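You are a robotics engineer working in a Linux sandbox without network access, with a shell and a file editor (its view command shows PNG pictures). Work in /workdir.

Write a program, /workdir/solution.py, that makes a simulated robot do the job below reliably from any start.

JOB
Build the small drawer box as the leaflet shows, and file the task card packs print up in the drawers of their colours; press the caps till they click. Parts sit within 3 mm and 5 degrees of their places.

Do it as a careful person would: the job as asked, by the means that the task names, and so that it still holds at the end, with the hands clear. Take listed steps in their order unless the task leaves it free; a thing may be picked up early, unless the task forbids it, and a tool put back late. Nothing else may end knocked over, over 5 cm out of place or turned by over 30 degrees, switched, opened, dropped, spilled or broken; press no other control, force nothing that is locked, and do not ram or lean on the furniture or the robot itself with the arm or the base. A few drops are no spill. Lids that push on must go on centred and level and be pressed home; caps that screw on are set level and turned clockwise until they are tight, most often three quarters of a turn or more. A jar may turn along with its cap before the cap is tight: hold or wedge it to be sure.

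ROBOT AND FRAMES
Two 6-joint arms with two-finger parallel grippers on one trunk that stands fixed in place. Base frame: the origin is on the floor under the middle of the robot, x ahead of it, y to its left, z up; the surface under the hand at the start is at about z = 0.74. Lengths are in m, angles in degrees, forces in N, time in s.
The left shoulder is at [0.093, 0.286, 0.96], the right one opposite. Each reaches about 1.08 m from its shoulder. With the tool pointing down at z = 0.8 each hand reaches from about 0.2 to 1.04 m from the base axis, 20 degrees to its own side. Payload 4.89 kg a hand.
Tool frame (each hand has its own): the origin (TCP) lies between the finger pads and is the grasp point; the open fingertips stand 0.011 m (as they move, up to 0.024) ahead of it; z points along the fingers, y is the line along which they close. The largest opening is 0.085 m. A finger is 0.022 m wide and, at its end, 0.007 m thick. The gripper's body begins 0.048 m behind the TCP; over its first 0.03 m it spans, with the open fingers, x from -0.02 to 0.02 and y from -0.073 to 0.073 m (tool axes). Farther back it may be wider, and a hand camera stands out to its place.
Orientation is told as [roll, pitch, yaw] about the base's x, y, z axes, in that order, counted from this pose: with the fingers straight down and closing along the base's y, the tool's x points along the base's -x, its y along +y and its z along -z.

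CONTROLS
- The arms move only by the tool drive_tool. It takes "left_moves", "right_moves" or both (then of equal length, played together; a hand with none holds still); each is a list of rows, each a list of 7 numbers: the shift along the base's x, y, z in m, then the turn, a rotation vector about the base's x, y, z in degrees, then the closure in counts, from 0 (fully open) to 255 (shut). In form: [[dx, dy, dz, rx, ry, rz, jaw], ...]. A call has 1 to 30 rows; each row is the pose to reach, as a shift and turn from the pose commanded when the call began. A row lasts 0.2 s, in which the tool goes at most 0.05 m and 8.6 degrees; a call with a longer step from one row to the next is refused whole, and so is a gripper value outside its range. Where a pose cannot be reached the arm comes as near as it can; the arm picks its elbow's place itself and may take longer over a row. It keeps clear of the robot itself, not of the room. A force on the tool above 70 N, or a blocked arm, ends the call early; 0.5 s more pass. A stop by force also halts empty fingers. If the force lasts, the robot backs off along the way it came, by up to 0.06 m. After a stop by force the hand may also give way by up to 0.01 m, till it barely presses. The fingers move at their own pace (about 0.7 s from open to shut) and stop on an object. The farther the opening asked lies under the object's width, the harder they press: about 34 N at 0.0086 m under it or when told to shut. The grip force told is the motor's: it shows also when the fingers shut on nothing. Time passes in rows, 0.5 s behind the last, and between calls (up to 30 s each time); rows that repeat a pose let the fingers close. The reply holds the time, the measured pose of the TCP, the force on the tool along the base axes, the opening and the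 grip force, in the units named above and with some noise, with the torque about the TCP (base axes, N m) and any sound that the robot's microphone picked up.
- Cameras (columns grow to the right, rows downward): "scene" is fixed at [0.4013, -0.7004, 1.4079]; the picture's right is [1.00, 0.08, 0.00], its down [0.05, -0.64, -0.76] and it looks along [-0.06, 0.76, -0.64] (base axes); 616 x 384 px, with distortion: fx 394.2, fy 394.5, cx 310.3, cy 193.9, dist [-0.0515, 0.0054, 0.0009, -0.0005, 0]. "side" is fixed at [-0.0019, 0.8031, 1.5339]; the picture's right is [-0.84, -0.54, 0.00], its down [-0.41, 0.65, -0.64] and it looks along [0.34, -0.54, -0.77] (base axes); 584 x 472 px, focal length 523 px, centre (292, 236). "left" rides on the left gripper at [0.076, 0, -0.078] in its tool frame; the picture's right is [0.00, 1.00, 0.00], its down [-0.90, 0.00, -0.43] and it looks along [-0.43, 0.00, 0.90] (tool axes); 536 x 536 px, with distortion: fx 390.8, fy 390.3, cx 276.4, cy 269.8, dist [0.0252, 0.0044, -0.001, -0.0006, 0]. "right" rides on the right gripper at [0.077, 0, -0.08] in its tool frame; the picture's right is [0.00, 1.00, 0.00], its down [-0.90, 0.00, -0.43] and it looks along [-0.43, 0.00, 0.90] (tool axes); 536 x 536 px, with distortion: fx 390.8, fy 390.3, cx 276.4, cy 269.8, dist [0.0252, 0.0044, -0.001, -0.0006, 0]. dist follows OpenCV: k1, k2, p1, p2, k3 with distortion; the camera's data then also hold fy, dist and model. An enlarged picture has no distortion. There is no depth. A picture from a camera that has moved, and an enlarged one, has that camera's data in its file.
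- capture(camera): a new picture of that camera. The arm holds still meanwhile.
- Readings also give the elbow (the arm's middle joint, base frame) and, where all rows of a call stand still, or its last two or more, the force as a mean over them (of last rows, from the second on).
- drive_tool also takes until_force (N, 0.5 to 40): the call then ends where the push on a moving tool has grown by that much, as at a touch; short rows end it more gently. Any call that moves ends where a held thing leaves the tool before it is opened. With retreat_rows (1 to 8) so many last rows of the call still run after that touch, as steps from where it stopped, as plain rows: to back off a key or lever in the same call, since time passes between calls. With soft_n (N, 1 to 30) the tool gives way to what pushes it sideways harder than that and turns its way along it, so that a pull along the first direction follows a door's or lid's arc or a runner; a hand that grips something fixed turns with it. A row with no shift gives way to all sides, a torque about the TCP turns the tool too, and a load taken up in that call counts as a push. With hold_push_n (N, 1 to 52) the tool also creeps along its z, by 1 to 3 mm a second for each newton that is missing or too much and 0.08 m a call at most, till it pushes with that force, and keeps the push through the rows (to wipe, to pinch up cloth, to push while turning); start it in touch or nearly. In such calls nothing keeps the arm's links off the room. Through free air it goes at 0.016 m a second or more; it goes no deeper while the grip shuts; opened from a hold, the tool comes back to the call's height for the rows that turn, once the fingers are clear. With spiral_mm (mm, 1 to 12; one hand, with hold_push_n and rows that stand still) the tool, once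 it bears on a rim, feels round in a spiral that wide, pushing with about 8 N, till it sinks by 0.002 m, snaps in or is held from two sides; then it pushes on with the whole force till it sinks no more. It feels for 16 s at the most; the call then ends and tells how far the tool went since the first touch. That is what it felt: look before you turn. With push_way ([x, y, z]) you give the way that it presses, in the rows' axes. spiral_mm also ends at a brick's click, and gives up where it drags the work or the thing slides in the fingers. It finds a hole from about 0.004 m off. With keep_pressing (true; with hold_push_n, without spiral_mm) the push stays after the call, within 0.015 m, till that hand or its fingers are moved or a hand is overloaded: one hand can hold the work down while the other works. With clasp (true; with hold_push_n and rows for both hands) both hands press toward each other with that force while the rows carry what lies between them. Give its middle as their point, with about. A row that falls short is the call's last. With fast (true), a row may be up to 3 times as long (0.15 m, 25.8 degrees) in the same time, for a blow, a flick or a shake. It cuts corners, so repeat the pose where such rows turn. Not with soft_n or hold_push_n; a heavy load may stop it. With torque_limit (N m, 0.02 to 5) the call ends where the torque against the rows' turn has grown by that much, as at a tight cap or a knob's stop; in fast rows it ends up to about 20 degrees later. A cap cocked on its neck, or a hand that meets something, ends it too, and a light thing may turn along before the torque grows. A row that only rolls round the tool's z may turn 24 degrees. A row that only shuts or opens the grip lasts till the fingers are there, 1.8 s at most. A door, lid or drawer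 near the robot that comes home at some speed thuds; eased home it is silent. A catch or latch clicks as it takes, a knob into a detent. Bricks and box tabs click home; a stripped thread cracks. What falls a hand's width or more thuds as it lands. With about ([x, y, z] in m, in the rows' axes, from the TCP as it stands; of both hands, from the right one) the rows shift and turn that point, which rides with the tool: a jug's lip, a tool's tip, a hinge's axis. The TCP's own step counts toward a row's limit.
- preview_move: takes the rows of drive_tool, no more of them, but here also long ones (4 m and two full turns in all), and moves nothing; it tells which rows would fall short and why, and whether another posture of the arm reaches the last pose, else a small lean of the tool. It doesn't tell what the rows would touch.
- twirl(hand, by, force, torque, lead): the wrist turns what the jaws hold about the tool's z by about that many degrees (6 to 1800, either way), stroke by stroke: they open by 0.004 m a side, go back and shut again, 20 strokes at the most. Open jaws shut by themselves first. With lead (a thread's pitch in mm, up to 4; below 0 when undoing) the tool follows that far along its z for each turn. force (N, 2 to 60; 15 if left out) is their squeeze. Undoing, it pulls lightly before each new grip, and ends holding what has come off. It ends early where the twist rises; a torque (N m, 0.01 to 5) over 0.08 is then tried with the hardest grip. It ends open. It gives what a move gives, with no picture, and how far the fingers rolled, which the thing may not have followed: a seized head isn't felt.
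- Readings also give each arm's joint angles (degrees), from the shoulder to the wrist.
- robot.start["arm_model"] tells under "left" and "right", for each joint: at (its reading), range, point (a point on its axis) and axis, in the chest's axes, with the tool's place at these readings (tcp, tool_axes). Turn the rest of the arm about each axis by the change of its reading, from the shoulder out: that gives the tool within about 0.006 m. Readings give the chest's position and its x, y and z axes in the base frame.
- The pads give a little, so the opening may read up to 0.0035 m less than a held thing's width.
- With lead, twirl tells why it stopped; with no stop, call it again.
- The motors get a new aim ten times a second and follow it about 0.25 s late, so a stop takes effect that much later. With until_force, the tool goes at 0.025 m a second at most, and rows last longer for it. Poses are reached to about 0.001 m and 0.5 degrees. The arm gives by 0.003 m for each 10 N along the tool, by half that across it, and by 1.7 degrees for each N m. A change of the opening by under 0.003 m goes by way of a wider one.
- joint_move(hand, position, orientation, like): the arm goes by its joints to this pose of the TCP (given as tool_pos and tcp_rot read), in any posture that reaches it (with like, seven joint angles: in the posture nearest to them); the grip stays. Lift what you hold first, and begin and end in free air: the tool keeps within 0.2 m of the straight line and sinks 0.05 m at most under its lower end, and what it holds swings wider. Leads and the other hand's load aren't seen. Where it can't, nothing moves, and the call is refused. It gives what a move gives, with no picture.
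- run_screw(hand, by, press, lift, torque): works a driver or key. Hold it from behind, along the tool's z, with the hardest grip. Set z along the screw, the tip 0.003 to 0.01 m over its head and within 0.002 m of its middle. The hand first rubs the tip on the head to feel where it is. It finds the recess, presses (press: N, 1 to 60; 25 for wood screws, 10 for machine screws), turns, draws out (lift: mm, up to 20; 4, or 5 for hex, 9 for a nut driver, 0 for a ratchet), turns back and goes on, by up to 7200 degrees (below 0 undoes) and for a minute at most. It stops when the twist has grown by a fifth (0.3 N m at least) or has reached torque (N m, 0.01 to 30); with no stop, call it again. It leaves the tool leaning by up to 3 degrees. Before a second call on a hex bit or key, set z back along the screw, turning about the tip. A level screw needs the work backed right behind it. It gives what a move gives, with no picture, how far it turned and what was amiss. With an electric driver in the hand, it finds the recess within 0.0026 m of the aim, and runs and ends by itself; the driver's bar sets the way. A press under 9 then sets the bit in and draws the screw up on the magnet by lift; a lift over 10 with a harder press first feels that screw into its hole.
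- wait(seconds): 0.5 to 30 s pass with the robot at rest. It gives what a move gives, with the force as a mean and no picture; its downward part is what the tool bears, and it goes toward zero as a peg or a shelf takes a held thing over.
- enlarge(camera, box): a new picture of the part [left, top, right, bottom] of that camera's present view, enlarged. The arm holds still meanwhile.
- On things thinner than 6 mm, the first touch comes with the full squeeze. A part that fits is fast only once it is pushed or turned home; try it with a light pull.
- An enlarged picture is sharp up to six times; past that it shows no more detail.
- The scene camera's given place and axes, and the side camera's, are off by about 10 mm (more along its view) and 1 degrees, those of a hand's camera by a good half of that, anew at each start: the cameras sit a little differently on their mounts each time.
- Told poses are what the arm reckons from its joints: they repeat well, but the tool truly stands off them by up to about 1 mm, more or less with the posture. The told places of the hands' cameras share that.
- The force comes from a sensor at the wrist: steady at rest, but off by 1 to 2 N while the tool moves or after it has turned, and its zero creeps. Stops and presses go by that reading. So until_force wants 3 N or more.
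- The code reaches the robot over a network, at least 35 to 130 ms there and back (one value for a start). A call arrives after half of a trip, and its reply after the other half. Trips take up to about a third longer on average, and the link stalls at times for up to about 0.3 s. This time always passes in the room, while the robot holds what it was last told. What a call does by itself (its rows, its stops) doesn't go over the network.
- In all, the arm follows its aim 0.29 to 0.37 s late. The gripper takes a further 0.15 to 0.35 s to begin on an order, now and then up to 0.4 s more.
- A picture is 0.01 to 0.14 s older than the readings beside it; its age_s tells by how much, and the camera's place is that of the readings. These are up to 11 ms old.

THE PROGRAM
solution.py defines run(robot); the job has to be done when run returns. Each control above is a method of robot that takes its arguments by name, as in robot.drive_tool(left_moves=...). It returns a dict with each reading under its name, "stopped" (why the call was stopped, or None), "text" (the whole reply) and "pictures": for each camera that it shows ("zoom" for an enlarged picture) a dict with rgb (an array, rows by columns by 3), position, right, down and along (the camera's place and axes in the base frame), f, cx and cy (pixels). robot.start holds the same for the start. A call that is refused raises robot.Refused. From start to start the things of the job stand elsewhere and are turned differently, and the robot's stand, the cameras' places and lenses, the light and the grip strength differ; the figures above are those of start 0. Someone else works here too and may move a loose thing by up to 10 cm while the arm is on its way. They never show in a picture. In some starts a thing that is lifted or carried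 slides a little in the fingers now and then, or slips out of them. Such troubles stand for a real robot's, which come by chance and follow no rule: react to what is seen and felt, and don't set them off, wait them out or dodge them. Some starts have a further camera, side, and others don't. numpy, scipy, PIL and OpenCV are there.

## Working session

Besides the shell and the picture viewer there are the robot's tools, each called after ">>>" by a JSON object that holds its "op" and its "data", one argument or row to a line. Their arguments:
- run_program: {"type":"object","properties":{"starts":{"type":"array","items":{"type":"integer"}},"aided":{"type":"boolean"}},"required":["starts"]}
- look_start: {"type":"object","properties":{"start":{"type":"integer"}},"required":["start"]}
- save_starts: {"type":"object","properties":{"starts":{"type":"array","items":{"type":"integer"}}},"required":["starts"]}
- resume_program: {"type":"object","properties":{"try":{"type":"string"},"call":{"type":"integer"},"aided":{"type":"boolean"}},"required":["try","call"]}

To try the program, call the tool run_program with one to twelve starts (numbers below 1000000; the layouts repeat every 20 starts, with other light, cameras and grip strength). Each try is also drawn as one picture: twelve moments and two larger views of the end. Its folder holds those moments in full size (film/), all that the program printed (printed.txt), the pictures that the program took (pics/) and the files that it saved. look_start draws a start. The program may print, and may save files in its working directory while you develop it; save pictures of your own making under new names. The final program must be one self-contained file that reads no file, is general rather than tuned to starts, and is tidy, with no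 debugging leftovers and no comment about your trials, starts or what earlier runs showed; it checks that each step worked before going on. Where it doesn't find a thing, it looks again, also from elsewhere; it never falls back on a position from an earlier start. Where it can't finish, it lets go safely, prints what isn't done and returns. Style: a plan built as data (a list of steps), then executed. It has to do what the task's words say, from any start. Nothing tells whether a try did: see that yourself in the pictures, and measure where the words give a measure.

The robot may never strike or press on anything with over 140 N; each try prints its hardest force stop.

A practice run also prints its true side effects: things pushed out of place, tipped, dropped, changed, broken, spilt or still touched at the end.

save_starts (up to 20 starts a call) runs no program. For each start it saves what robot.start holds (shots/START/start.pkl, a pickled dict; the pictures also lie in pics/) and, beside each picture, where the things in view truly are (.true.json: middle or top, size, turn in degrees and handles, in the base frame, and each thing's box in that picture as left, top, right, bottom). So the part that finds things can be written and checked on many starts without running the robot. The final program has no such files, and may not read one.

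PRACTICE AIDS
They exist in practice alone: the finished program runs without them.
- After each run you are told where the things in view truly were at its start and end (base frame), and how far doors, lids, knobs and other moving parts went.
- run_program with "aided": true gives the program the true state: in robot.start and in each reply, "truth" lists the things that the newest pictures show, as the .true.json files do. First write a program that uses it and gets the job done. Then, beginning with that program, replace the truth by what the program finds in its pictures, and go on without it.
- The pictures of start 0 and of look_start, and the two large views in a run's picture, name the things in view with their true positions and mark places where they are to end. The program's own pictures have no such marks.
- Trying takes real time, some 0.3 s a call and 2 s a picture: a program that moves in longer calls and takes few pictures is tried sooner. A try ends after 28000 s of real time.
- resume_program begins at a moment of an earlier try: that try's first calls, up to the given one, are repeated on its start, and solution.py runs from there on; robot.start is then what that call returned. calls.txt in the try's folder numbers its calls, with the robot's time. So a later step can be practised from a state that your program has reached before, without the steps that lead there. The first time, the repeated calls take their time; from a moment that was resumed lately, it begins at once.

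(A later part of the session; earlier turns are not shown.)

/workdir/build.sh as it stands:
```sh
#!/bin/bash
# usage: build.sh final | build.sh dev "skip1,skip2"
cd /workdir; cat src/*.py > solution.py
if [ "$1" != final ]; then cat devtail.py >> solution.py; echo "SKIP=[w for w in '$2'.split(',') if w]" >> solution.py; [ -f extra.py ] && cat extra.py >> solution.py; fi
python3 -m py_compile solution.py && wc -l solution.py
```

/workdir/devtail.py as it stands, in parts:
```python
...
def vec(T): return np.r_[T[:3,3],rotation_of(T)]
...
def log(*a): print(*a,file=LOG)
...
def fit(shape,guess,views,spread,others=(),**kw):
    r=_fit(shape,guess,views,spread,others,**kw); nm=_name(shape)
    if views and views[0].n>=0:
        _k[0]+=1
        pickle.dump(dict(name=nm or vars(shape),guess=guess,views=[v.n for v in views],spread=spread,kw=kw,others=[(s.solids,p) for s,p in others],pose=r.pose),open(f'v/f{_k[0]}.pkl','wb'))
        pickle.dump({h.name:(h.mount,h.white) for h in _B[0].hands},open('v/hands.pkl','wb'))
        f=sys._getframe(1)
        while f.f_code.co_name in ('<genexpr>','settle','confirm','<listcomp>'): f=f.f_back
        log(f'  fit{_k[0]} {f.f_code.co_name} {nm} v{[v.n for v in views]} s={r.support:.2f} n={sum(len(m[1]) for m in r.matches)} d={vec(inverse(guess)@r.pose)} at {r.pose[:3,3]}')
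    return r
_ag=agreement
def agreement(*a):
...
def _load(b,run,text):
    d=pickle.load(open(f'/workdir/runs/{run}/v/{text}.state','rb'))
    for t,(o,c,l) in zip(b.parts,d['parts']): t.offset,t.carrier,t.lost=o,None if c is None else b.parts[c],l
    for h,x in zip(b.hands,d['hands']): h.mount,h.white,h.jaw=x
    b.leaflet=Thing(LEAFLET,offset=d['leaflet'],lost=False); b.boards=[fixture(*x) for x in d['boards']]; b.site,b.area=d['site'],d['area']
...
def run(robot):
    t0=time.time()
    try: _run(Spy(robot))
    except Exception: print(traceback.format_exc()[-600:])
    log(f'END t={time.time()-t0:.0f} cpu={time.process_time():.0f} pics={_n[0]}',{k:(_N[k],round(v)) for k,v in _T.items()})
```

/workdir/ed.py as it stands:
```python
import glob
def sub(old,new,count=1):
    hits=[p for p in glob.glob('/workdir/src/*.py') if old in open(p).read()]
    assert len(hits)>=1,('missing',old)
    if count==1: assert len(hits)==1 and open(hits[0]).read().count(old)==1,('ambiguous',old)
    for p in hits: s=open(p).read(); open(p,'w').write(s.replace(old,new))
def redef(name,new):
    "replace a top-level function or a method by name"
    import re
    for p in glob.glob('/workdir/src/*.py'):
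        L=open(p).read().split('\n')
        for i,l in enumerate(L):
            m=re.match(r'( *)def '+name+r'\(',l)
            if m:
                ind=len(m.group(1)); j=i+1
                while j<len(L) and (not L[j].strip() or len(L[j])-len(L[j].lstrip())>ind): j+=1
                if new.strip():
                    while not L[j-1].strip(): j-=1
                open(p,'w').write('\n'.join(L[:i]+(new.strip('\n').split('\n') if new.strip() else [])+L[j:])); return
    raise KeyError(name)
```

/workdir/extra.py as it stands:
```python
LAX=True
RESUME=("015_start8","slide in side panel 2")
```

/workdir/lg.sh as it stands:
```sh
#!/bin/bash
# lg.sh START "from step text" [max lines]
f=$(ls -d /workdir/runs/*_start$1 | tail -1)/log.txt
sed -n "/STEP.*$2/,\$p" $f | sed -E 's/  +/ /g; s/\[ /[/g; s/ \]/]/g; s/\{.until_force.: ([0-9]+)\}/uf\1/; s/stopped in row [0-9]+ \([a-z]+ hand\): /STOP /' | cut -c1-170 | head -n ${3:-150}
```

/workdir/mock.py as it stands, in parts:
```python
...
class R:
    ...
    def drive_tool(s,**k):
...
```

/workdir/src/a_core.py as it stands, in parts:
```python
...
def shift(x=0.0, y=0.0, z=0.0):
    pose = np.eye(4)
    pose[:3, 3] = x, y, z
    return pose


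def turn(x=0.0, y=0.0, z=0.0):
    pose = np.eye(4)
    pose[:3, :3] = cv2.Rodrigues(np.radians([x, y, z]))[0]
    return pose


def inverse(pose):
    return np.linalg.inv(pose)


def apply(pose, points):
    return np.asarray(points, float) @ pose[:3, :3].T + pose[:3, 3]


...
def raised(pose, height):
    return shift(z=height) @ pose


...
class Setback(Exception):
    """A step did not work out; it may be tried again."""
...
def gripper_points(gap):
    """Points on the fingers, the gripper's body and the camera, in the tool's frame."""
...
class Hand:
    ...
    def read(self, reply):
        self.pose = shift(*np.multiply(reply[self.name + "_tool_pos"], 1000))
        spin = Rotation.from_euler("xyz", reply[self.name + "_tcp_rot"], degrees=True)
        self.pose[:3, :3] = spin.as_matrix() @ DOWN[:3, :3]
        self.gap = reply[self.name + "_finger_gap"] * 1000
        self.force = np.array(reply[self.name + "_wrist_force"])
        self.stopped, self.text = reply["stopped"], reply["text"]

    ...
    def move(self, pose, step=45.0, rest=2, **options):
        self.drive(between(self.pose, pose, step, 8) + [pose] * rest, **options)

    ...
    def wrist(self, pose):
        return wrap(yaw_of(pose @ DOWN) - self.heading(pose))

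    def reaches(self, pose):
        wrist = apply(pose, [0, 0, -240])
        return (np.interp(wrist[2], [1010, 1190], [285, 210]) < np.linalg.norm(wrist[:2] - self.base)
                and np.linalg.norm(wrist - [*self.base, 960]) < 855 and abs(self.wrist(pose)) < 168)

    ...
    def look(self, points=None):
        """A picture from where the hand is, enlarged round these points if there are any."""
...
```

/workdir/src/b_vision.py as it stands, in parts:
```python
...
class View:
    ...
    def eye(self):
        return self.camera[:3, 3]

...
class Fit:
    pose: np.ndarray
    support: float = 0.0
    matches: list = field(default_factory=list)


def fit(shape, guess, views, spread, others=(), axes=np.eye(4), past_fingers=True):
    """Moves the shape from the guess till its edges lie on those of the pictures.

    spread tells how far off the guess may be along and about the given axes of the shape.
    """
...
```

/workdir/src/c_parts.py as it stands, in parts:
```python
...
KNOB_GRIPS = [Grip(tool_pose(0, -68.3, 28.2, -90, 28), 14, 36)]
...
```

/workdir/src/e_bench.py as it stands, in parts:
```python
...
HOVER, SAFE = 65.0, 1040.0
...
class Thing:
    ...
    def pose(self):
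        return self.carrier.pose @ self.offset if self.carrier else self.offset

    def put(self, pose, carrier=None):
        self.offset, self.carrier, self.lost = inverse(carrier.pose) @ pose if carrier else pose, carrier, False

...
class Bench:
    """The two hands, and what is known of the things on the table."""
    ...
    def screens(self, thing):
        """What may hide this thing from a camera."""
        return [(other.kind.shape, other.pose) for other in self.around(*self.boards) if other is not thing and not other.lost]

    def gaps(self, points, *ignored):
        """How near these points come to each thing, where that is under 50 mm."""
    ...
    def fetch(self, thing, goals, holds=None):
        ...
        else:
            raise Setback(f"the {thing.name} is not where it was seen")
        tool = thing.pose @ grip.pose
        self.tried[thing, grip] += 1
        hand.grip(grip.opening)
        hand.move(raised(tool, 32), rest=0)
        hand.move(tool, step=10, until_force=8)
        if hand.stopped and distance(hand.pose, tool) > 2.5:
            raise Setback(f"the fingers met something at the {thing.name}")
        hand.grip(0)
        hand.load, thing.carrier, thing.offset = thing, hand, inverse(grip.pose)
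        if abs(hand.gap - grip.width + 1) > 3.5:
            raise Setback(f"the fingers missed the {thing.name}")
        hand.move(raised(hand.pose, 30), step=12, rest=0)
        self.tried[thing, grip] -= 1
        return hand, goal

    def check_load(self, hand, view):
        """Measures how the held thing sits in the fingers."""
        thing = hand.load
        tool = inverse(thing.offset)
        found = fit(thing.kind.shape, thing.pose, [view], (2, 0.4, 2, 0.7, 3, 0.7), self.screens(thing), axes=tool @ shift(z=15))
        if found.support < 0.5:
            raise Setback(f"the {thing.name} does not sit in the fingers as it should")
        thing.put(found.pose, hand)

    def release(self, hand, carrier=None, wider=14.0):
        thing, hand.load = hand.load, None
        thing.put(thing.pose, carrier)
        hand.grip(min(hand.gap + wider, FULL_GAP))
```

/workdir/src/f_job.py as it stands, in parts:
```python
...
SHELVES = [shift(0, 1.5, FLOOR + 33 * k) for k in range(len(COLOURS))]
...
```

```bash
cd /workdir && ./lg.sh 8 "side panel 2" 140; S=530 python3 sf.py 017 3 4 5 6 7 8 9 10
```

```text
STEP slide in side panel 2 t=0 cpu=1 call=2
 #7 route r [627.9 29. 942.1] F[-0.5 0. -0.3] g84.8 
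 fit1 fetch side v[0] s=0.90 n=306 d=[-0.1 -0.2 -0.7 -0.1 -0.1 0.] at [634.1 30.6 745.5]
 agree 1.00
 #9 fetch r [627.8 29. 942.2] F[-0.1 -0.3 -0.4] g25.6 
 #10 fetch r [626.9 28.8 907.6] F[-0.9 0.8 -0.8] g25.6 
 #11 fetch r [626.9 28.7 876.9] F[0.2 -0.5 -0.1] g25.6 uf8 
 #12 fetch r [627. 28.7 876.9] F[0.2 -0.4 -0.4] g6.9 
 #13 fetch r [627.3 28.9 906.9] F[0.2 -1.1 -0.7] g6.9 
 #14 route r [604.5 248. 1034.4] F[1.2 -0.3 -1.1] g6.9 
 fit2 check_load side v[1] s=0.93 n=184 d=[0.4 -0. -0.8 0.3 -0.1 0.6] at [611.4 249.7 902.9]
 fit3 aim frame v[2] s=0.92 n=580 d=[0.6 0. 0.3 0. -0. 0.] at [611.6 166.4 739.3]
 #17 fit_panel r [604.2 223.2 1032.6] F[0.2 -0.6 -0.6] g6.9 
 #18 feel_in r [603.9 224.3 1026.6] F[0.5 -0.3 -0.9] g6.9 uf10 
 #19 feel_in r [603.7 222.7 1020.3] F[0.3 0.1 -0.2] g6.9 uf8 
 #20 feel_in r [604.4 223.6 1016.1] F[-0.1 -0.8 -0.6] g6.9 uf8 
 #21 feel_in r [603.4 223.4 1014.3] F[-0.2 0.5 -0.7] g6.9 uf8 
 #22 feel_in r [602.9 222.9 1012.] F[0.6 0. 1.] g6.9 uf5 STOP the force on the tool changed by as much as was asked; the 
 #23 feel_in r [604.5 224.3 1026.4] F[-0.6 0.5 -0.7] g6.9 uf10 
 #24 feel_in r [603.9 223.8 1020.3] F[-0.2 -0.2 -1.1] g6.9 uf8 
 #25 feel_in r [603.6 224.1 1016.] F[-0.2 -0.7 -0.2] g6.9 uf8 
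 #26 feel_in r [604.5 224.6 1013.8] F[-0.6 0.3 -0.1] g6.9 uf8 
 #27 feel_in r [603.6 224.4 1010.5] F[0.3 0.2 -1.4] g6.9 uf5 STOP the force on the tool changed by as much as was asked; the 
 #28 feel_in r [604.3 222.2 1026.7] F[-0.4 0. -1.2] g6.9 uf10 
 #29 feel_in r [603.7 222.9 1020.2] F[0.6 0.1 0.9] g6.9 uf8 
 #30 feel_in r [604.4 222.5 1016.7] F[-0.1 0.3 -1.2] g6.9 uf8 
 #31 feel_in r [603.9 223.1 1013.4] F[-0.1 0.3 0.2] g6.9 uf8 
 #32 feel_in r [603.5 223.1 1006.7] F[-0.7 1. -1.2] g6.9 uf5 
 #33 fit_panel r [604.4 222.9 887.] F[2.3 3.2 0.7] g6.9 uf15 
 #34 fit_panel r [604.2 222.7 882.9] F[2.4 2.1 4.8] g6.9 uf6 
 #35 release r [604.2 222.9 882.9] F[-0.2 0.2 -1.2] g20.9 
 #36 rise r [603.5 222.2 944.5] F[0.2 0.1 -0.6] g20.9 
 #37 rise r [603.5 222.3 944.4] F[0.8 0.4 -1.2] g84.8 
 fit4 check_seated side v[3] s=0.93 n=168 d=[-0.8 -0.6 2. -0.6 0. -0.5] at [612. 224.4 753.2]
STEP lay the green drawer before the box t=71 cpu=2 call=38
 #40 route r [329.6 -620. 1080.] F[0.8 0.5 -1.2] g84.8 
 #41 route r [330.4 -620.9 1080.] F[1.1 0.8 -0.8] g84.8 
 #42 route l [572.4 379.5 842.4] F[-0.2 0. -0.3] g85.3 
 fit5 fetch drawer v[4] s=0.97 n=381 d=[-0.2 0.6 -0.5 0.6 -0.2 -0.1] at [574.8 380. 745.1]
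 agree 0.98
 #44 fetch l [572.4 379.5 842.5] F[0.1 -0.2 -0.2] g22.0 
 #45 fetch l [572.6 380.1 808.3] F[-0.2 0. -0.1] g22.0 
 #46 fetch l [572.3 380.5 776.3] F[-0.2 -0.3 0.3] g22.0 uf8 
 #47 fetch l [572.4 380.7 776.4] F[0. -0.1 0.] g2.8 
 #48 fetch l [572.4 380.5 805.5] F[-0.2 -0.1 -0.7] g2.8 
 #49 route l [478. 166.4 801.] F[0. -0.4 -0.1] g2.8 
 fit6 check_load drawer v[5] s=0.96 n=214 d=[0. 0.4 0.5 0.1 0. -0.] at [480.4 166.5 770.2]
 #51 lay_down l [477.1 165.9 781.8] F[-0.3 -0.3 -0.2] g2.8 
 #52 lay_down l [477.1 165.8 770.1] F[0.2 0.2 0.3] g2.8 uf6 STOP the force on the tool changed by as much as was asked; the c 
 #53 release l [477.1 165.8 770.1] F[0.2 0.3 0.4] g16.8 
 #54 rise l [477. 165.9 835.2] F[0.3 0.4 -0.4] g16.8 
 #55 rise l [477. 165.8 835.3] F[0.1 -0.1 -0.3] g85.3 
 fit7 lay_down drawer v[6] s=0.95 n=373 d=[0.4 0.3 -0.2 0.2 -0.1 0.3] at [479.8 165.8 739.1]
 agree 1.00
STEP file green pack 1 t=118 cpu=3 call=56
 #58 route l [426.8 18.2 842.7] F[0.1 -1.8 -0.4] g85.3 
 fit8 fetch pack v[7] s=1.00 n=188 d=[0.2 0.3 0.4 0.3 -0. 0.1] at [426.2 18.3 745.5]
 agree 0.98
 #60 fetch l [426.8 18.3 842.6] F[-0.2 -2. -0.8] g56.4 
 #61 fetch l [426.5 18.3 810.5] F[-0.3 -1.9 0.1] g56.4 
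 #62 fetch l [426.3 18.1 778.1] F[0.2 -0.3 -0.3] g56.4 uf8 
 #63 fetch l [426.3 18.2 778.3] F[0.2 -0.1 -0.1] g40.0 
 #64 fetch l [426.2 18.3 807.9] F[0.4 0.2 -1.1] g40.0 
 #65 route l [479.7 139.7 817.9] F[0.4 1.9 -0.3] g40.0 
 fit9 check_load pack v[8] s=0.59 n=86 d=[-0. -1.5 3.6 4.7 0.1 0.8] at [478.2 139.6 788.9]
 fit10 file_pack drawer v[8] s=0.61 n=149 d=[-2.3 3.1 -3.7 -1.3 2.1 0.7] at [482.9 168.1 735.4]
 agree 0.75
 #67 file_pack l [487.8 142.6 803.9] F[0.4 2.1 0.2] g40.0 
 #68 file_pack l [488.1 142.4 795.9] F[0.1 0. -0.6] g40.0 uf5 STOP the force on the tool changed by as much as was asked; the c 
 FAIL file green pack 1 : Setback("the green pack meets the drawer's rim") ['file_pack:1306']
END t=153 cpu=3 pics=9 {'capture': (5, 5), 'preview_move': (6, 2), 'drive_tool': (51, 135), 'enlarge': (6, 7)}
```

View /workdir/v/a.jpg

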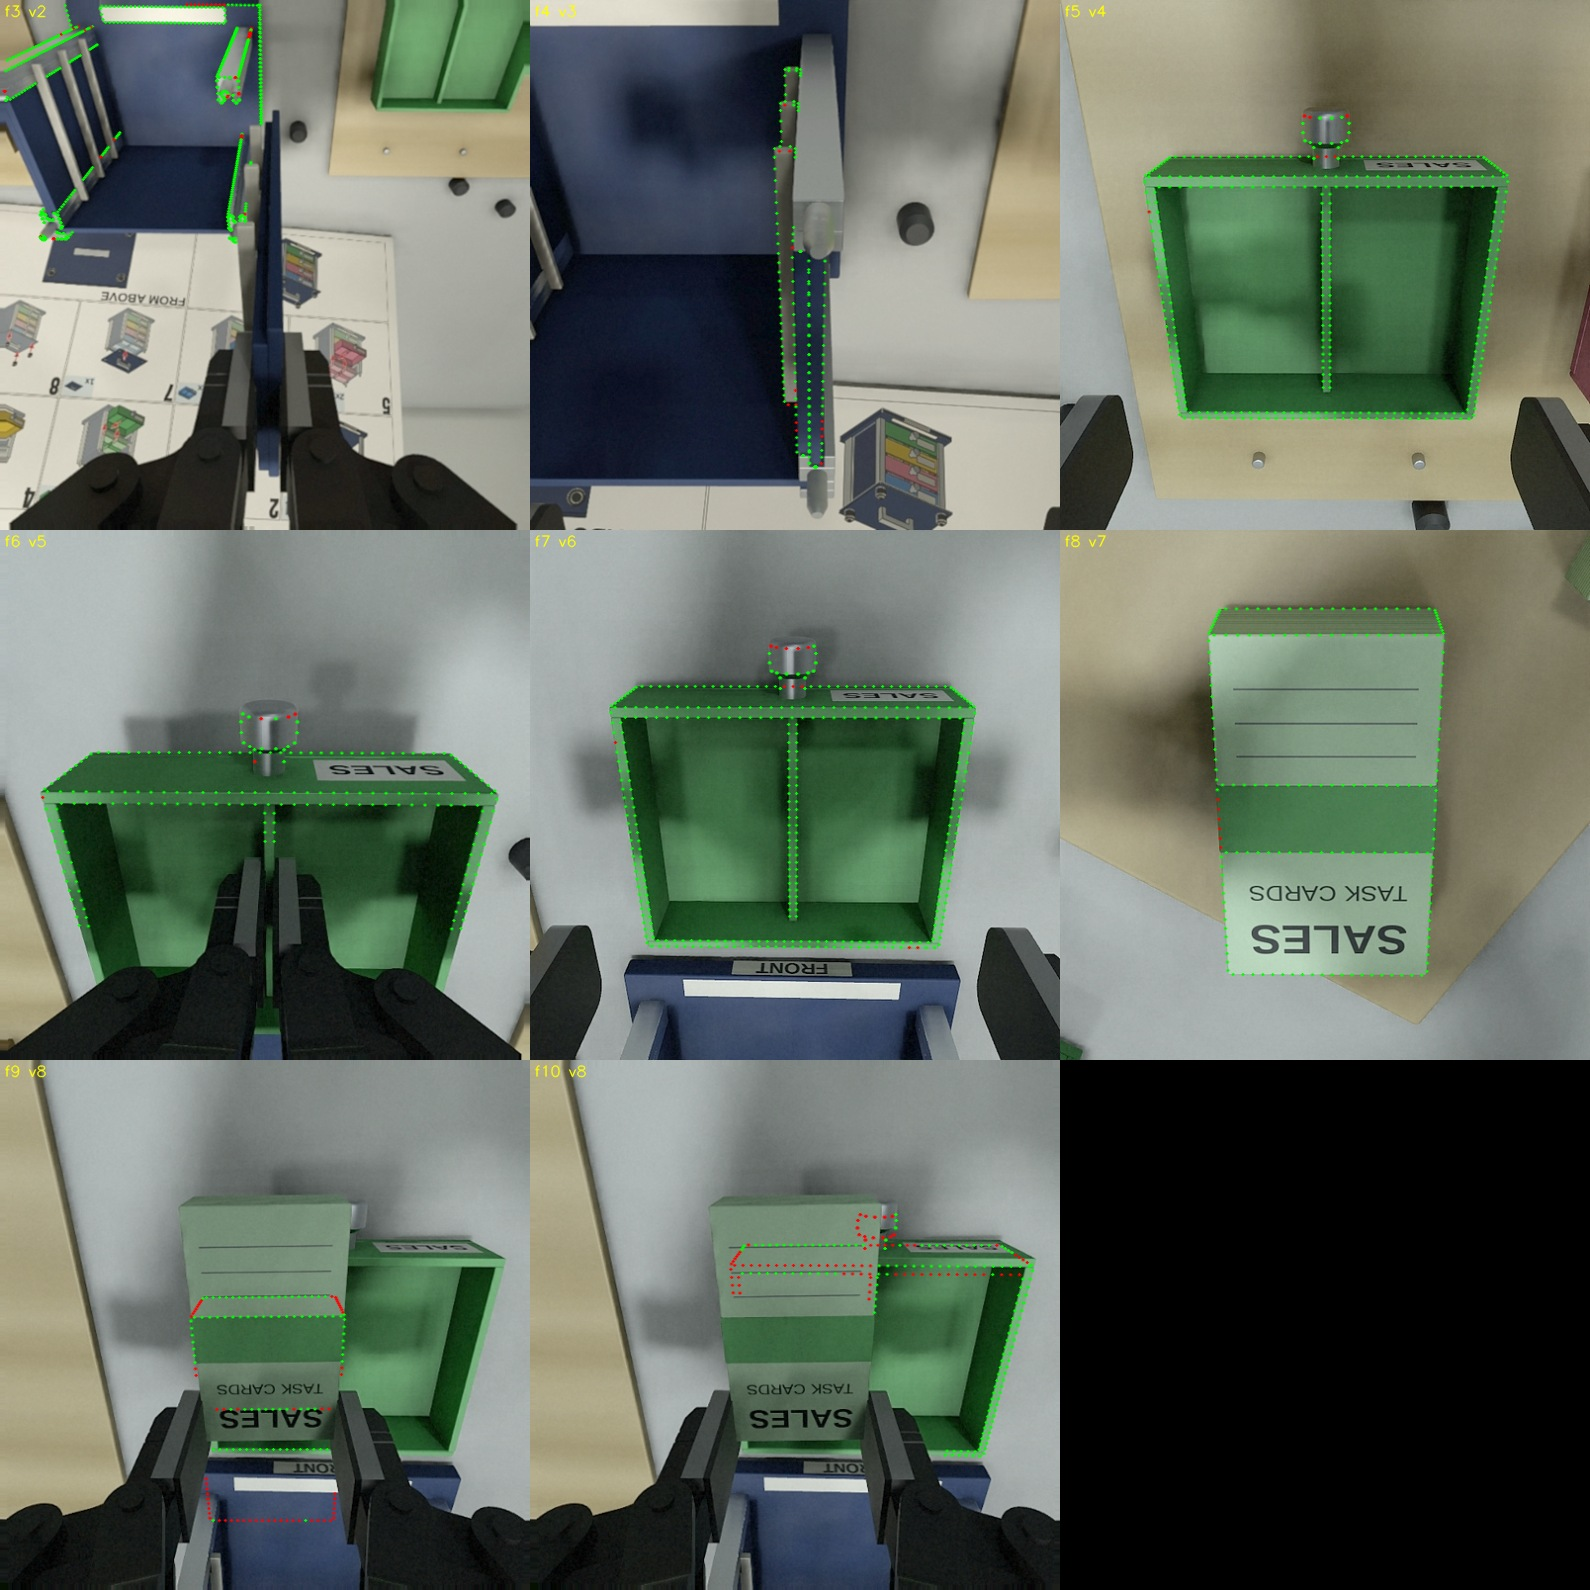

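```bash
cd /workdir && ls runs/017_start8/film runs/017_start8/pics | head -40; tail -12 runs/017_start8/calls.txt | cut -c1-900
```

```text
runs/017_start8/film:
00_261s.png
01_275s.png
02_275s.png
03_290s.png
04_306s.png
05_306s.png
06_323s.png
07_323s.png
08_341s.png
09_359s.png
10_359s.png
11_362s.png

runs/017_start8/pics:
175_zoom.json
175_zoom.png
176_left.json
176_left.png
177_right.json
177_right.png
183_zoom.json
183_zoom.png
191_zoom.json
191_zoom.png
192_right.json
192_right.png
216_zoom.json
216_zoom.png
221_zoom.json
221_zoom.png
229_left.json
229_left.png
236_zoom.json
236_zoom.png
239_zoom.json
239_zoom.png
247_left.json
247_left.png
201 341.4 s preview_move
202 346.3 s drive_tool
203 346.3 s enlarge
204 347.9 s drive_tool
205 348.8 s drive_tool
206 351.2 s drive_tool
207 353.2 s drive_tool
208 354.5 s drive_tool
209 359.4 s drive_tool
210 359.4 s capture
211 360.8 s drive_tool
212 362.3 s drive_tool
```

View /workdir/runs/017_start8/film.png

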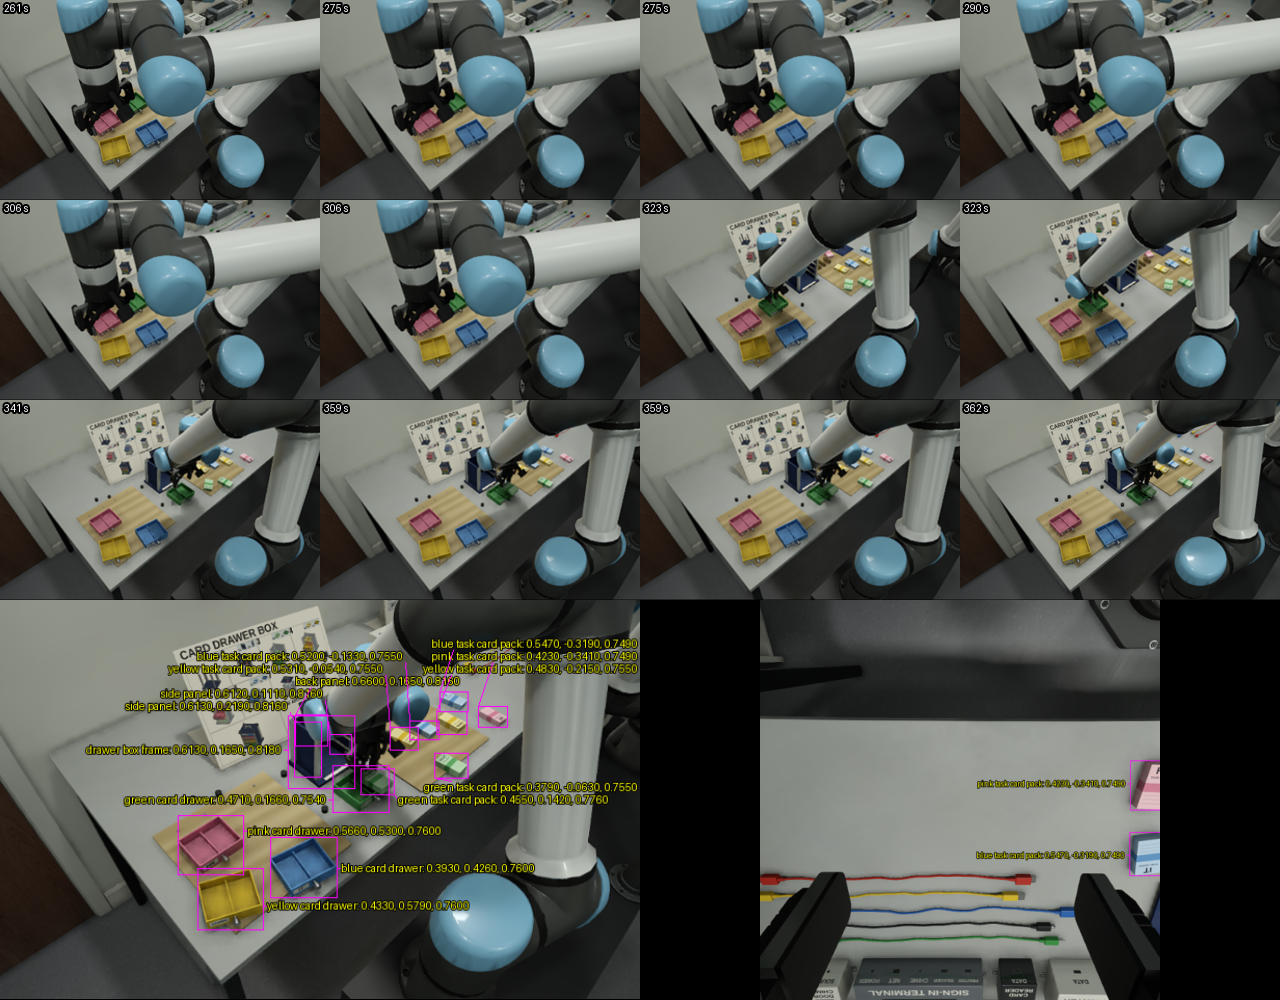

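```bash
cd /workdir && cat > solution.py <<'EOF'
def run(robot):
    print(robot.start['left_tool_pos'], robot.start['left_tcp_rot'])
    r=robot.capture(camera='left')
    print([(t['centre'],t['yaw'],t['tilt']) for t in r['truth'] if 'green task' in t['name']])
    r=robot.drive_tool(left_moves=[[0,0,0.01*k,0,0,0,255] for k in (1,2,3)])
    r=robot.capture(camera='left')
    print([(t['centre'],t['yaw'],t['tilt']) for t in r['truth'] if 'green task' in t['name']])
EOF
```

```text
(no output)
```

>>> {"op": "resume_program", "data": {
  "try": "017_start8",
  "call": 207,
  "aided": true
}}

```text
start 8: the program ran to its end; ended at 339 s after 3 calls; force stops 0; side effects: file cap2 on the floor; picture: runs/018_start8/film.png
truly, at the start (base frame, m): drawer box frame middle [0.631, 0.156, 0.818], turned 84.0 degrees; side panel middle [0.635, 0.026, 0.81], turned -90.0 degrees; side panel middle [0.635, -0.054, 0.81], turned -90.0 degrees; back panel middle [0.635, -0.012, 0.81], turned -90.0 degrees; green card drawer middle [0.566, 0.38, 0.76], turned -90.0 degrees; green task card pack middle [0.379, -0.063, 0.755], turned -84.0 degrees; green task card pack middle [0.463, 0.145, 0.749], turned 32.0 degrees; yellow card drawer middle [0.433, 0.579, 0.76], turned -113.0 degrees; yellow task card pack middle [0.483, -0.215, 0.755], turned 92.0 degrees; yellow task card pack middle [0.531, -0.054, 0.755], turned 100.0 degrees; pink card drawer middle [0.566, 0.53, 0.76], turned -90.0 degrees; pink task card pack middle [0.423, -0.341, 0.749], turned 87.0 degrees; pink task card pack middle [0.675, -0.106, 0.755], turned -107.0 degrees; blue card drawer middle [0.393, 0.426, 0.76], turned -101.0 degrees; blue task card pack middle [0.547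, -0.319, 0.749], turned -81.0 degrees; blue task card pack middle [0.52, -0.133, 0.755], turned -88.0 degrees
truly, at the end (base frame, m): drawer box frame middle [0.607, 0.161, 0.818], turned -85.0 degrees; side panel middle [0.595, 0.209, 0.94], turned -86.0 degrees; side panel middle [0.612, 0.107, 0.816], turned 95.0 degrees; back panel middle [0.654, 0.166, 0.816], turned 5.0 degrees; green card drawer middle [0.529, 0.269, 0.763], turned -69.0 degrees; green task card pack middle [0.379, -0.063, 0.755], turned -84.0 degrees; green task card pack middle [0.426, 0.018, 0.755], turned 33.0 degrees; yellow card drawer middle [0.433, 0.579, 0.76], turned -113.0 degrees; yellow task card pack middle [0.483, -0.215, 0.755], turned 92.0 degrees; yellow task card pack middle [0.531, -0.054, 0.755], turned 100.0 degrees; pink card drawer middle [0.566, 0.53, 0.76], turned -90.0 degrees; pink task card pack middle [0.423, -0.341, 0.749], turned 87.0 degrees; pink task card pack middle [0.675, -0.106, 0.755], turned -107.0 degrees; blue card drawer middle [0.393, 0.426, 0.76], turned -101.0 degrees; blue task card pack middle [0.547, -0.319, 0.749], turned -81.0 degrees; blue task card pack middle [0.52, -0.133, 0.755], turned -88.0 degrees
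[0.5216, 0.2679, 0.8881] [-0.4, 0.1, 0.4]
[([0.379, -0.063, 0.755], -84.0, 0), ([0.426, 0.018, 0.755], 33.0, 0)]
[([0.379, -0.063, 0.755], -84.0, 0), ([0.426, 0.018, 0.755], 33.0, 0)]
```

```bash
cd /workdir && python3 - <<'EOF'
from ed import *
sub('''            raise Setback(f"the fingers met something at the {thing.name}")
''','''            raise Setback(f"the fingers met something at the {thing.name}")
        hand.look()
''')
sub('''        hand.move(raised(hand.pose, 30), step=12, rest=0)
''','''        hand.move(raised(hand.pose, 30), step=12, rest=0)
        hand.look()
''')
redef('check_load','''
    def check_load(self, hand, view):
        """Measures how the held thing sits in the fingers, also where it has slid between them."""
        def measure(slide):
            return fit(thing.kind.shape, thing.pose @ pads @ slide @ inverse(pads), [view], (2, 0.4, 2, 0.7, 3, 0.7),
                       self.screens(thing), axes=pads @ inverse(slide))

        thing = hand.load
        pads = inverse(thing.offset) @ shift(z=15)
        found = measure(np.eye(4))
        if found.support < 0.85:
            slides = [shift(x, 0, z) @ turn(y=tip) for x in range(-30, 31, 6) for z in (0, 7) for tip in (-10, 0, 10)]
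            found = max([found, *map(measure, slides)], key=lambda other: other.evidence + 10 * (other is found))
        if found.support < 0.6:
            raise Setback(f"the {thing.name} does not sit in the fingers as it should")
        thing.put(found.pose, hand)
''')
sub('''    matches: list = field(default_factory=list)
''','''    matches: list = field(default_factory=list)

    @property
    def evidence(self):
        """The number of edge points that were found, less twice those that were not."""
        return sum(len(points) for _, points, _, _ in self.matches) * (3 - 2 / max(self.support, 0.1))
''')
EOF
./build.sh dev
```

```text
1491 solution.py
```

>>> {"op": "resume_program", "data": {
  "try": "015_start8",
  "call": 144,
  "aided": true
}}

```text
start 8: the program ran to its end; ended at 405 s after 98 calls; force stops 0; side effects: none; picture: runs/019_start8/film.png
truly, at the start (base frame, m): drawer box frame middle [0.631, 0.156, 0.818], turned 84.0 degrees; side panel middle [0.635, 0.026, 0.81], turned -90.0 degrees; side panel middle [0.635, -0.054, 0.81], turned -90.0 degrees; back panel middle [0.635, -0.012, 0.81], turned -90.0 degrees; green card drawer middle [0.566, 0.38, 0.76], turned -90.0 degrees; green task card pack middle [0.379, -0.063, 0.755], turned -84.0 degrees; green task card pack middle [0.463, 0.145, 0.749], turned 32.0 degrees; yellow card drawer middle [0.433, 0.579, 0.76], turned -113.0 degrees; yellow task card pack middle [0.483, -0.215, 0.755], turned 92.0 degrees; yellow task card pack middle [0.531, -0.054, 0.755], turned 100.0 degrees; pink card drawer middle [0.566, 0.53, 0.76], turned -90.0 degrees; pink task card pack middle [0.423, -0.341, 0.749], turned 87.0 degrees; pink task card pack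 middle [0.675, -0.106, 0.755], turned -107.0 degrees; blue card drawer middle [0.393, 0.426, 0.76], turned -101.0 degrees; blue task card pack middle [0.547, -0.319, 0.749], turned -81.0 degrees; blue task card pack middle [0.52, -0.133, 0.755], turned -88.0 degrees
truly, at the end (base frame, m): drawer box frame middle [0.613, 0.166, 0.818], turned -90.0 degrees; side panel middle [0.612, 0.22, 0.816], turned -90.0 degrees; side panel middle [0.612, 0.112, 0.816], turned 90.0 degrees; back panel middle [0.66, 0.166, 0.816], turned 0.0 degrees; green card drawer middle [0.471, 0.166, 0.754], turned -90.0 degrees; green task card pack middle [0.48, 0.192, 0.753], turned -89.0 degrees; green task card pack middle [0.482, 0.14, 0.753], turned -89.0 degrees; yellow card drawer middle [0.433, 0.579, 0.76], turned -113.0 degrees; yellow task card pack middle [0.483, -0.215, 0.755], turned 92.0 degrees; yellow task card pack middle [0.531, -0.054, 0.755], turned 100.0 degrees; pink card drawer middle [0.566, 0.53, 0.76], turned -90.0 degrees; pink task card pack middle [0.423, -0.341, 0.749], turned 87.0 degrees; pink task card pack middle [0.675, -0.106, 0.755], turned -107.0 degrees; blue card drawer middle [0.393, 0.426, 0.76], turned -101.0 degrees; blue task card pack middle [0.547, -0.319, 0.749], turned -81.0 degrees; blue task card pack middle [0.52, -0.133, 0.755], turned -88.0 degrees
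robot))
         ~~~~^^^^^^^^^^^^
  File "solution.py", line 1410, in run
    step.action(bench, *step.arguments)
    ~~~~~~~~~~~^^^^^^^^^^^^^^^^^^^^^^^^
  File "solution.py", line 1476, in action
    try: return step.action(*a)
                ~~~~~~~~~~~^^^^
  File "solution.py", line 1330, in slide_drawer
    hand, _ = bench.fetch(drawer, [goal @ shift(y=-110)], KNOB_GRIPS)
              ~~~~~~~~~~~^^^^^^^^^^^^^^^^^^^^^^^^^^^^^^^^^^^^^^^^^^^^
  File "solution.py", line 1058, in fetch
    raise Setback(f"no hand gets at the {thing.name}")
<run_path>.Setback: no hand gets at the green drawer
```

```bash
cd /workdir && sed -i 's/    except Exception: print(traceback.format_exc()\[-600:\])/    except Exception as e: print(repr(e)); log(traceback.format_exc())/' devtail.py; ./lg.sh 8 "green pack 1" 140 | grep -v " fetch l\| rise l"; cat > /tmp/t.py <<'EOF'
__name__='x'; exec(open('mock.py').read())
exec(open('devtail.py').read().split('def _load')[1].split('_B=')[0].join(['def _load','']))
r=R(); b=Bench(r); _load(b,'019_start8','slide in the green drawer')
d=b.drawers['green']; g=KNOB_GRIPS[0]; goal=b.frame.pose@SHELVES[0]@shift(y=-110)
for p in (d.pose,goal):
    tool=p@g.pose; print(vec(p),[(h.reaches(tool),h.reaches(raised(tool,HOVER)),h.wrist(tool)) for h in b.hands],b.gaps(apply(tool,gripper_points(36)),d))
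EOF
python3 /tmp/t.py
```

```text
STEP file green pack 1 t=63 cpu=3 call=50
 #52 route l [426.7 18. 843.] F[-0.1 -1.8 -1.] g85.3 
 fit8 fetch pack v[11] s=1.00 n=188 d=[0.3 0.4 0.3 0.1 -0.1 0.1] at [426.2 18.4 745.4]
 agree 0.97
 #61 route l [480.3 140.4 818.4] F[0.7 1.6 0.3] g40.0 
 fit9 measure pack v[14] s=0.51 n=75 d=[-0.1 -2.3 3.2 3.1 0.4 0.9] at [478. 140.4 789.]
 fit10 measure pack v[14] s=0.43 n=56 d=[-0.8 1.3 3.1 1.7 0.6 0.5] at [514. 141.6 789.3]
 fit11 measure pack v[14] s=0.37 n=54 d=[-1.1 -0.6 3.2 2. 0.5 0.9] at [509.7 141.8 789.]
 fit12 measure pack v[14] s=0.43 n=60 d=[-0.3 -1.8 2.5 3. 0.1 0.3] at [505.9 141. 788.8]
 fit13 measure pack v[14] s=0.55 n=91 d=[-0.4 -3.3 -1.9 -2.4 0.4 0.3] at [510.3 141.1 776.6]
 fit14 measure pack v[14] s=0.57 n=87 d=[0.1 -3.6 -0.5 -0.8 0. 0.2] at [506.6 140.6 778.3]
 fit15 measure pack v[14] s=0.50 n=75 d=[-0.7 -4.3 -4.8 -5. 0.6 0.8] at [502.1 141.4 775.1]
 fit16 measure pack v[14] s=0.56 n=92 d=[-0.4 1. -9.5 -2.7 0.5 0.3] at [509.9 141.1 776.9]
 fit17 measure pack v[14] s=0.55 n=84 d=[0. 1.8 -7. -1.3 0.1 0.2] at [506. 140.7 778.8]
 fit18 measure pack v[14] s=0.47 n=69 d=[-0.2 -1.2 -8.1 -8.3 -0.2 0.7] at [498.6 140.7 778.2]
 fit19 measure pack v[14] s=0.54 n=91 d=[-0.4 2.5 -2.8 -2.4 0.5 0.3] at [510.2 141.2 776.7]
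 fit20 measure pack v[14] s=0.55 n=84 d=[0.1 2.2 -0.3 -1. 0. 0.2] at [506.4 140.6 778.5]
 fit21 measure pack v[14] s=0.51 n=74 d=[-0.9 -1.8 -1.7 -8. 0.1 0.9] at [499.1 141.5 777.7]
 fit22 measure pack v[14] s=0.43 n=67 d=[-0. -4. -3.5 -3.8 -0.1 0.4] at [497.9 140.6 781.9]
 fit23 measure pack v[14] s=0.45 n=64 d=[-0.3 1.8 5.3 2.1 -0.2 0.7] at [500. 140.9 791.1]
 fit24 measure pack v[14] s=0.48 n=67 d=[-0. 0.6 0.7 -3.8 -0.1 0.3] at [495.9 140.6 786.7]
 fit25 measure pack v[14] s=0.42 n=67 d=[0.4 0.4 0.2 -0.4 -0.4 0.3] at [501.6 140.2 779.3]
 fit26 measure pack v[14] s=0.43 n=68 d=[-0.9 1.3 1.9 7.4 0.3 0.9] at [499.5 141.5 780.6]
 fit27 measure pack v[14] s=0.57 n=81 d=[-0.2 -3.5 -2.4 -10.9 0.1 0.1] at [491.3 140.7 777.3]
 fit28 measure pack v[14] s=0.40 n=62 d=[-0.7 5.3 0.4 6. 0.4 0.7] at [500.4 141.4 787.3]
 fit29 measure pack v[14] s=0.46 n=68 d=[-0.2 -2.7 0.9 -2.4 -0.3 0.5] at [489.5 140.7 786.7]
 fit30 measure pack v[14] s=0.55 n=79 d=[0.3 -8.6 -2.8 -6.5 -0.6 0.4] at [480.3 140.1 784.8]
 fit31 measure pack v[14] s=0.42 n=69 d=[-0.2 -3.4 -3.4 0.3 0.3 0.5] at [492.5 140.7 775.1]
 fit32 measure pack v[14] s=0.56 n=84 d=[-0.3 -8.4 0.9 -13.4 0.7 0.9] at [483.8 140.7 779.7]
 fit33 measure pack v[14] s=0.56 n=84 d=[-0.4 -5.6 -0.2 -3.5 0.6 1.] at [483.7 140.7 779.9]
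 fit34 measure pack v[14] s=0.61 n=88 d=[-1. -1.3 3. 13.7 0.5 0.9] at [487.5 141.4 788.8]
 fit35 measure pack v[14] s=0.42 n=62 d=[-0. -1.6 0.2 -3.3 0.1 0.5] at [484.6 140.4 786.]
 fit36 measure pack v[14] s=0.52 n=74 d=[0.5 -3.1 -1.3 -6.7 -0.5 0.6] at [479.9 139.8 785.3]
 fit37 measure pack v[14] s=0.41 n=68 d=[-0.5 2.5 -3.7 1.3 0.3 0.6] at [492.4 141. 775.8]
 fit38 measure pack v[14] s=0.51 n=89 d=[-0.5 -1.5 -6.4 2.1 0.4 0.9] at [484.7 140.8 772.4]
 fit39 measure pack v[14] s=0.57 n=85 d=[-0.4 0.2 1. -3.5 0.6 1.] at [483.6 140.7 780.]
 fit40 measure pack v[14] s=0.57 n=82 d=[0.1 -4. 5.6 -4.6 0. 0.8] at [478.4 140.2 790.9]
 fit41 measure pack v[14] s=0.51 n=75 d=[-0.1 -2.3 3.2 3.1 0.4 0.9] at [478. 140.4 789.]
 fit42 measure pack v[14] s=0.62 n=91 d=[-0.3 -1.1 -0.8 -1. -0.3 -0.1] at [475.9 140.6 785.5]
 fit43 measure pack v[14] s=0.66 n=97 d=[0.2 -10.7 8.6 -11.6 0.3 0.6] at [471.2 140. 785.7]
 fit44 measure pack v[14] s=0.52 n=84 d=[-0.4 2.9 -4.6 0.8 0.5 0.9] at [483.1 140.8 774.2]
 fit45 measure pack v[14] s=0.68 n=100 d=[0.1 -9.5 0.4 -8.1 0.4 1.1] at [467.9 140. 781.2]
 fit46 measure pack v[14] s=0.56 n=81 d=[0.1 1.8 4.6 -4.6 -0.1 0.8] at [478.3 140.2 790.9]
 fit47 measure pack v[14] s=0.64 n=95 d=[0.2 -3.1 0. -1.8 0.4 0.7] at [471.1 140. 785.8]
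 fit48 measure pack v[14] s=0.62 n=87 d=[0. -5.2 1.8 -5.3 -0.1 0.9] at [466.4 140.1 788.8]
 fit49 measure pack v[14] s=0.65 n=96 d=[0.2 -4.9 7.7 -11.7 0.4 0.7] at [471.2 140. 785.8]
 fit50 measure pack v[14] s=0.68 n=100 d=[0.2 -3. 6.9 -1.7 0.3 0.6] at [471.2 140. 785.7]
 fit51 measure pack v[14] s=0.67 n=99 d=[0.2 -3.7 1.6 -8.2 0.4 1.1] at [467.8 140. 781.3]
 fit52 measure pack v[14] s=0.48 n=72 d=[0.2 -4.3 2.8 -5.9 0.7 0.5] at [466.6 140. 788.1]
 fit53 measure pack v[14] s=0.66 n=97 d=[0. 2. 0.8 -1.9 0.7 0.9] at [470.3 140.2 786.6]
 fit54 measure pack v[14] s=0.67 n=98 d=[0. 4.9 1.4 8.1 0.6 1.] at [470.3 140.2 786.6]
 fit55 measure pack v[14] s=0.60 n=94 d=[-0. 3.3 -1.1 7.3 0.5 0.8] at [474.8 140.3 778.5]
 fit56 measure pack v[14] s=0.64 n=98 d=[-0.1 -5.8 3.3 -8.4 0.6 1.1] at [462.5 140.2 782.2]
 fit57 measure pack v[14] s=0.63 n=97 d=[-0.1 -3.2 2.5 1.5 0.5 1.1] at [462.5 140.2 782.2]
 fit58 measure pack v[14] s=0.55 n=81 d=[0.2 -1. 4.2 -3.5 0.7 0.8] at [463.6 139.9 790.1]
 fit59 measure pack v[14] s=0.60 n=91 d=[0.2 0.9 1.2 0.7 0.5 0.9] at [463.1 139.9 787.1]
 fit60 measure pack v[14] s=0.63 n=97 d=[-0.1 3.9 -3.2 1.5 0.4 1.] at [462.4 140.1 782.3]
 fit61 measure pack v[14] s=0.60 n=92 d=[-0.8 0.7 3.1 2.7 0.2 -0.5] at [465.4 140.9 782.3]
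 fit62 measure pack v[14] s=0.65 n=100 d=[-0.1 0.2 3.3 -8.4 0.7 1.] at [462.5 140.2 782.2]
 fit63 measure pack v[14] s=0.64 n=98 d=[-0.1 2.7 3.6 1.5 0.6 1.1] at [462.4 140.2 782.2]
 fit64 measure pack v[14] s=0.71 n=115 d=[0.1 -7. 1.6 -2.3 0.4 0.9] at [452.2 139.8 786.5]
 fit65 measure pack v[14] s=0.98 n=160 d=[0.6 -6.8 0.3 -0.1 -0.2 0.9] at [449.4 139.3 786.2]
 fit66 measure pack v[14] s=0.49 n=76 d=[0.5 2.2 -0.2 1.7 0.4 1.2] at [455.3 139.5 785.6]
 fit67 measure pack v[14] s=0.65 n=107 d=[-0.3 -6.1 3.8 -6.9 -0.3 0.7] at [452.7 140.2 781.8]
 fit68 measure pack v[14] s=0.98 n=160 d=[0.6 -6.8 7.3 -0.2 -0.3 0.9] at [449.4 139.3 786.1]
 fit69 measure pack v[14] s=0.41 n=70 d=[0.5 -2.6 0.1 -3.6 -0.3 0.9] at [450.7 139.4 779.6]
 fit70 measure pack v[14] s=0.69 n=111 d=[-0.2 -1.2 -1.4 -2.9 0.2 0.7] at [452.4 140.1 784.5]
 fit71 measure pack v[14] s=0.98 n=160 d=[0.6 -0.8 0.3 -0.1 -0.2 0.9] at [449.4 139.3 786.2]
 fit72 measure pack v[14] s=0.98 n=160 d=[0.6 2.2 0.4 9.8 -0.3 0.9] at [449.4 139.3 786.2]
 fit73 measure pack v[14] s=0.98 n=160 d=[0.6 -2.6 7.6 -10.1 -0.2 0.9] at [449.4 139.3 786.1]
 fit74 measure pack v[14] s=0.98 n=160 d=[0.6 -0.8 7.3 -0.2 -0.2 0.9] at [449.4 139.3 786.1]
 fit75 measure pack v[14] s=0.52 n=85 d=[0.3 0.3 5.4 0.1 -0.4 0.6] at [448.4 139.6 784.4]
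 fit76 file_pack drawer v[14] s=0.95 n=171 d=[0.4 -0.1 0.1 0.1 -0.2 -0.2] at [479.8 165.9 739.2]
 agree 1.00
 #63 file_pack l [511.4 141. 807.1] F[0.5 2.1 0.1] g40.0 
 #64 file_pack l [510.6 140.1 790.6] F[0.3 -0.6 -0.2] g40.0 uf5 
 #65 release l [510.7 140.2 790.7] F[0. -0.6 0.] g48.9 
 fit77 check_seated pack v[15] s=0.98 n=185 d=[0.1 2. 1.1 -0.4 0.2 1.] at [482.1 140.2 743.5]
STEP file green pack 2 t=98 cpu=7 call=68
 #70 route l [329.7 619.4 1080.2] F[0.1 0. -0.5] g85.3 
 #71 route r [378.8 -63.2 844.] F[0.5 -0.1 -0.1] g84.8 
 fit78 fetch pack v[16] s=0.98 n=185 d=[-0.3 -0.4 -0.6 0. -0.3 0.2] at [378.2 -62.7 745.2]
 agree 1.00
 #73 fetch r [378.8 -63.2 844.1] F[0.4 0.4 0.4] g56.0 
 #74 fetch r [377.9 -62.5 810.] F[0.8 -0.4 0.4] g56.0 
 #75 fetch r [378.4 -62.8 777.2] F[-0.6 0.4 -0.3] g56.0 uf8 
 #77 fetch r [378.3 -62.8 777.3] F[-0.9 0.7 -0.2] g40.0 
 #78 fetch r [378.4 -62.9 807.3] F[0.3 0.2 -1.6] g40.0 
 #80 route r [479.5 191.6 817.7] F[0.4 0. -0.6] g40.0 
 fit79 measure pack v[19] s=1.00 n=148 d=[0. -0.1 0.9 0.3 -0. -0.1] at [479.7 191.4 786.]
 fit80 file_pack drawer v[19] s=0.88 n=221 d=[-0.6 -1. -0.1 0. 0.4 0.3] at [478.7 166.5 739.1]
 agree 0.67
 #82 file_pack r [478.8 192.2 806.9] F[0.6 0.2 -0.7] g40.0 
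 #83 file_pack r [479.7 192.4 790.6] F[-0.2 -0.2 -0.7] g40.0 uf5 
 #84 release r [479.7 192.4 790.7] F[-0.3 -0.4 -0.1] g48.9 
 #85 rise r [479.2 192.5 856.] F[-0.4 0.2 -0.2] g48.9 
 #86 rise r [479.2 192.5 856.4] F[-0.8 0. -0.2] g84.8 
 fit81 check_seated pack v[20] s=0.94 n=176 d=[-0.4 0.5 1.5 -0.3 -0.1 0.9] at [479.2 192.5 743.6]
STEP slide in the green drawer t=128 cpu=8 call=87
 #90 route r [330.4 -620. 1079.9] F[0. 0.3 0.5] g84.8 
 #91 route r [330.3 -619.9 1080.] F[-0.1 -0.3 -0.3] g84.8 
 #92 route l [731.7 238.3 1039.8] F[-0.3 -0.9 0.] g85.3 
 #95 route l [591.5 156.8 1040.] F[0.2 -0.3 -0.2] g84.8 
 fit82 measure_frame frame v[22, 21] s=0.90 n=1390 d=[0.5 1.1 0.5 -0. 0. 0.] at [612.5 166.2 740.1]
 agree 0.98
 FAIL slide in the green drawer : Setback('no hand gets at the green drawer') ['slide_drawer:1330', 'fetch:1058']
END t=144 cpu=9 pics=23 {'capture': (14, 13), 'preview_move': (12, 4), 'drive_tool': (61, 104), 'enlarge': (11, 11)}
[478.74 166.49 739.07   0.17  -0.17 -89.41] [(np.True_, np.True_, np.float64(-154.70594994778068)), (np.True_, np.True_, np.float64(124.81680588232132))] [50.   97.2  59.95]
[502.93 166.44 751.62   0.     0.   -89.86] [(np.True_, np.True_, np.float64(-157.11979202026149)), (np.True_, np.True_, np.float64(126.18438878514883))] [50.   85.86]
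```

```bash
cd /workdir && S=400 python3 sf.py 019 v11 v12 v13 v14; python3 - <<'EOF'
s=open('devtail.py').read()
s=s.replace("            return r\n        return call","""            if n=='preview_move' and 'fall short' in r['text']: log('    PREVIEW',list(kw),len(list(kw.values())[0]),r['text'][:400].replace('\\n',' | '))
            return r
        return call""")
s=s.replace("    if views and views[0].n>=0:\n","    if views and views[0].n>=0 and not (sys._getframe(1).f_code.co_name=='measure' and sys._getframe(2).f_locals.get('found') and r.support<.85):\n")
open('devtail.py','w').write(s)
EOF
```

```text
(no output)
```

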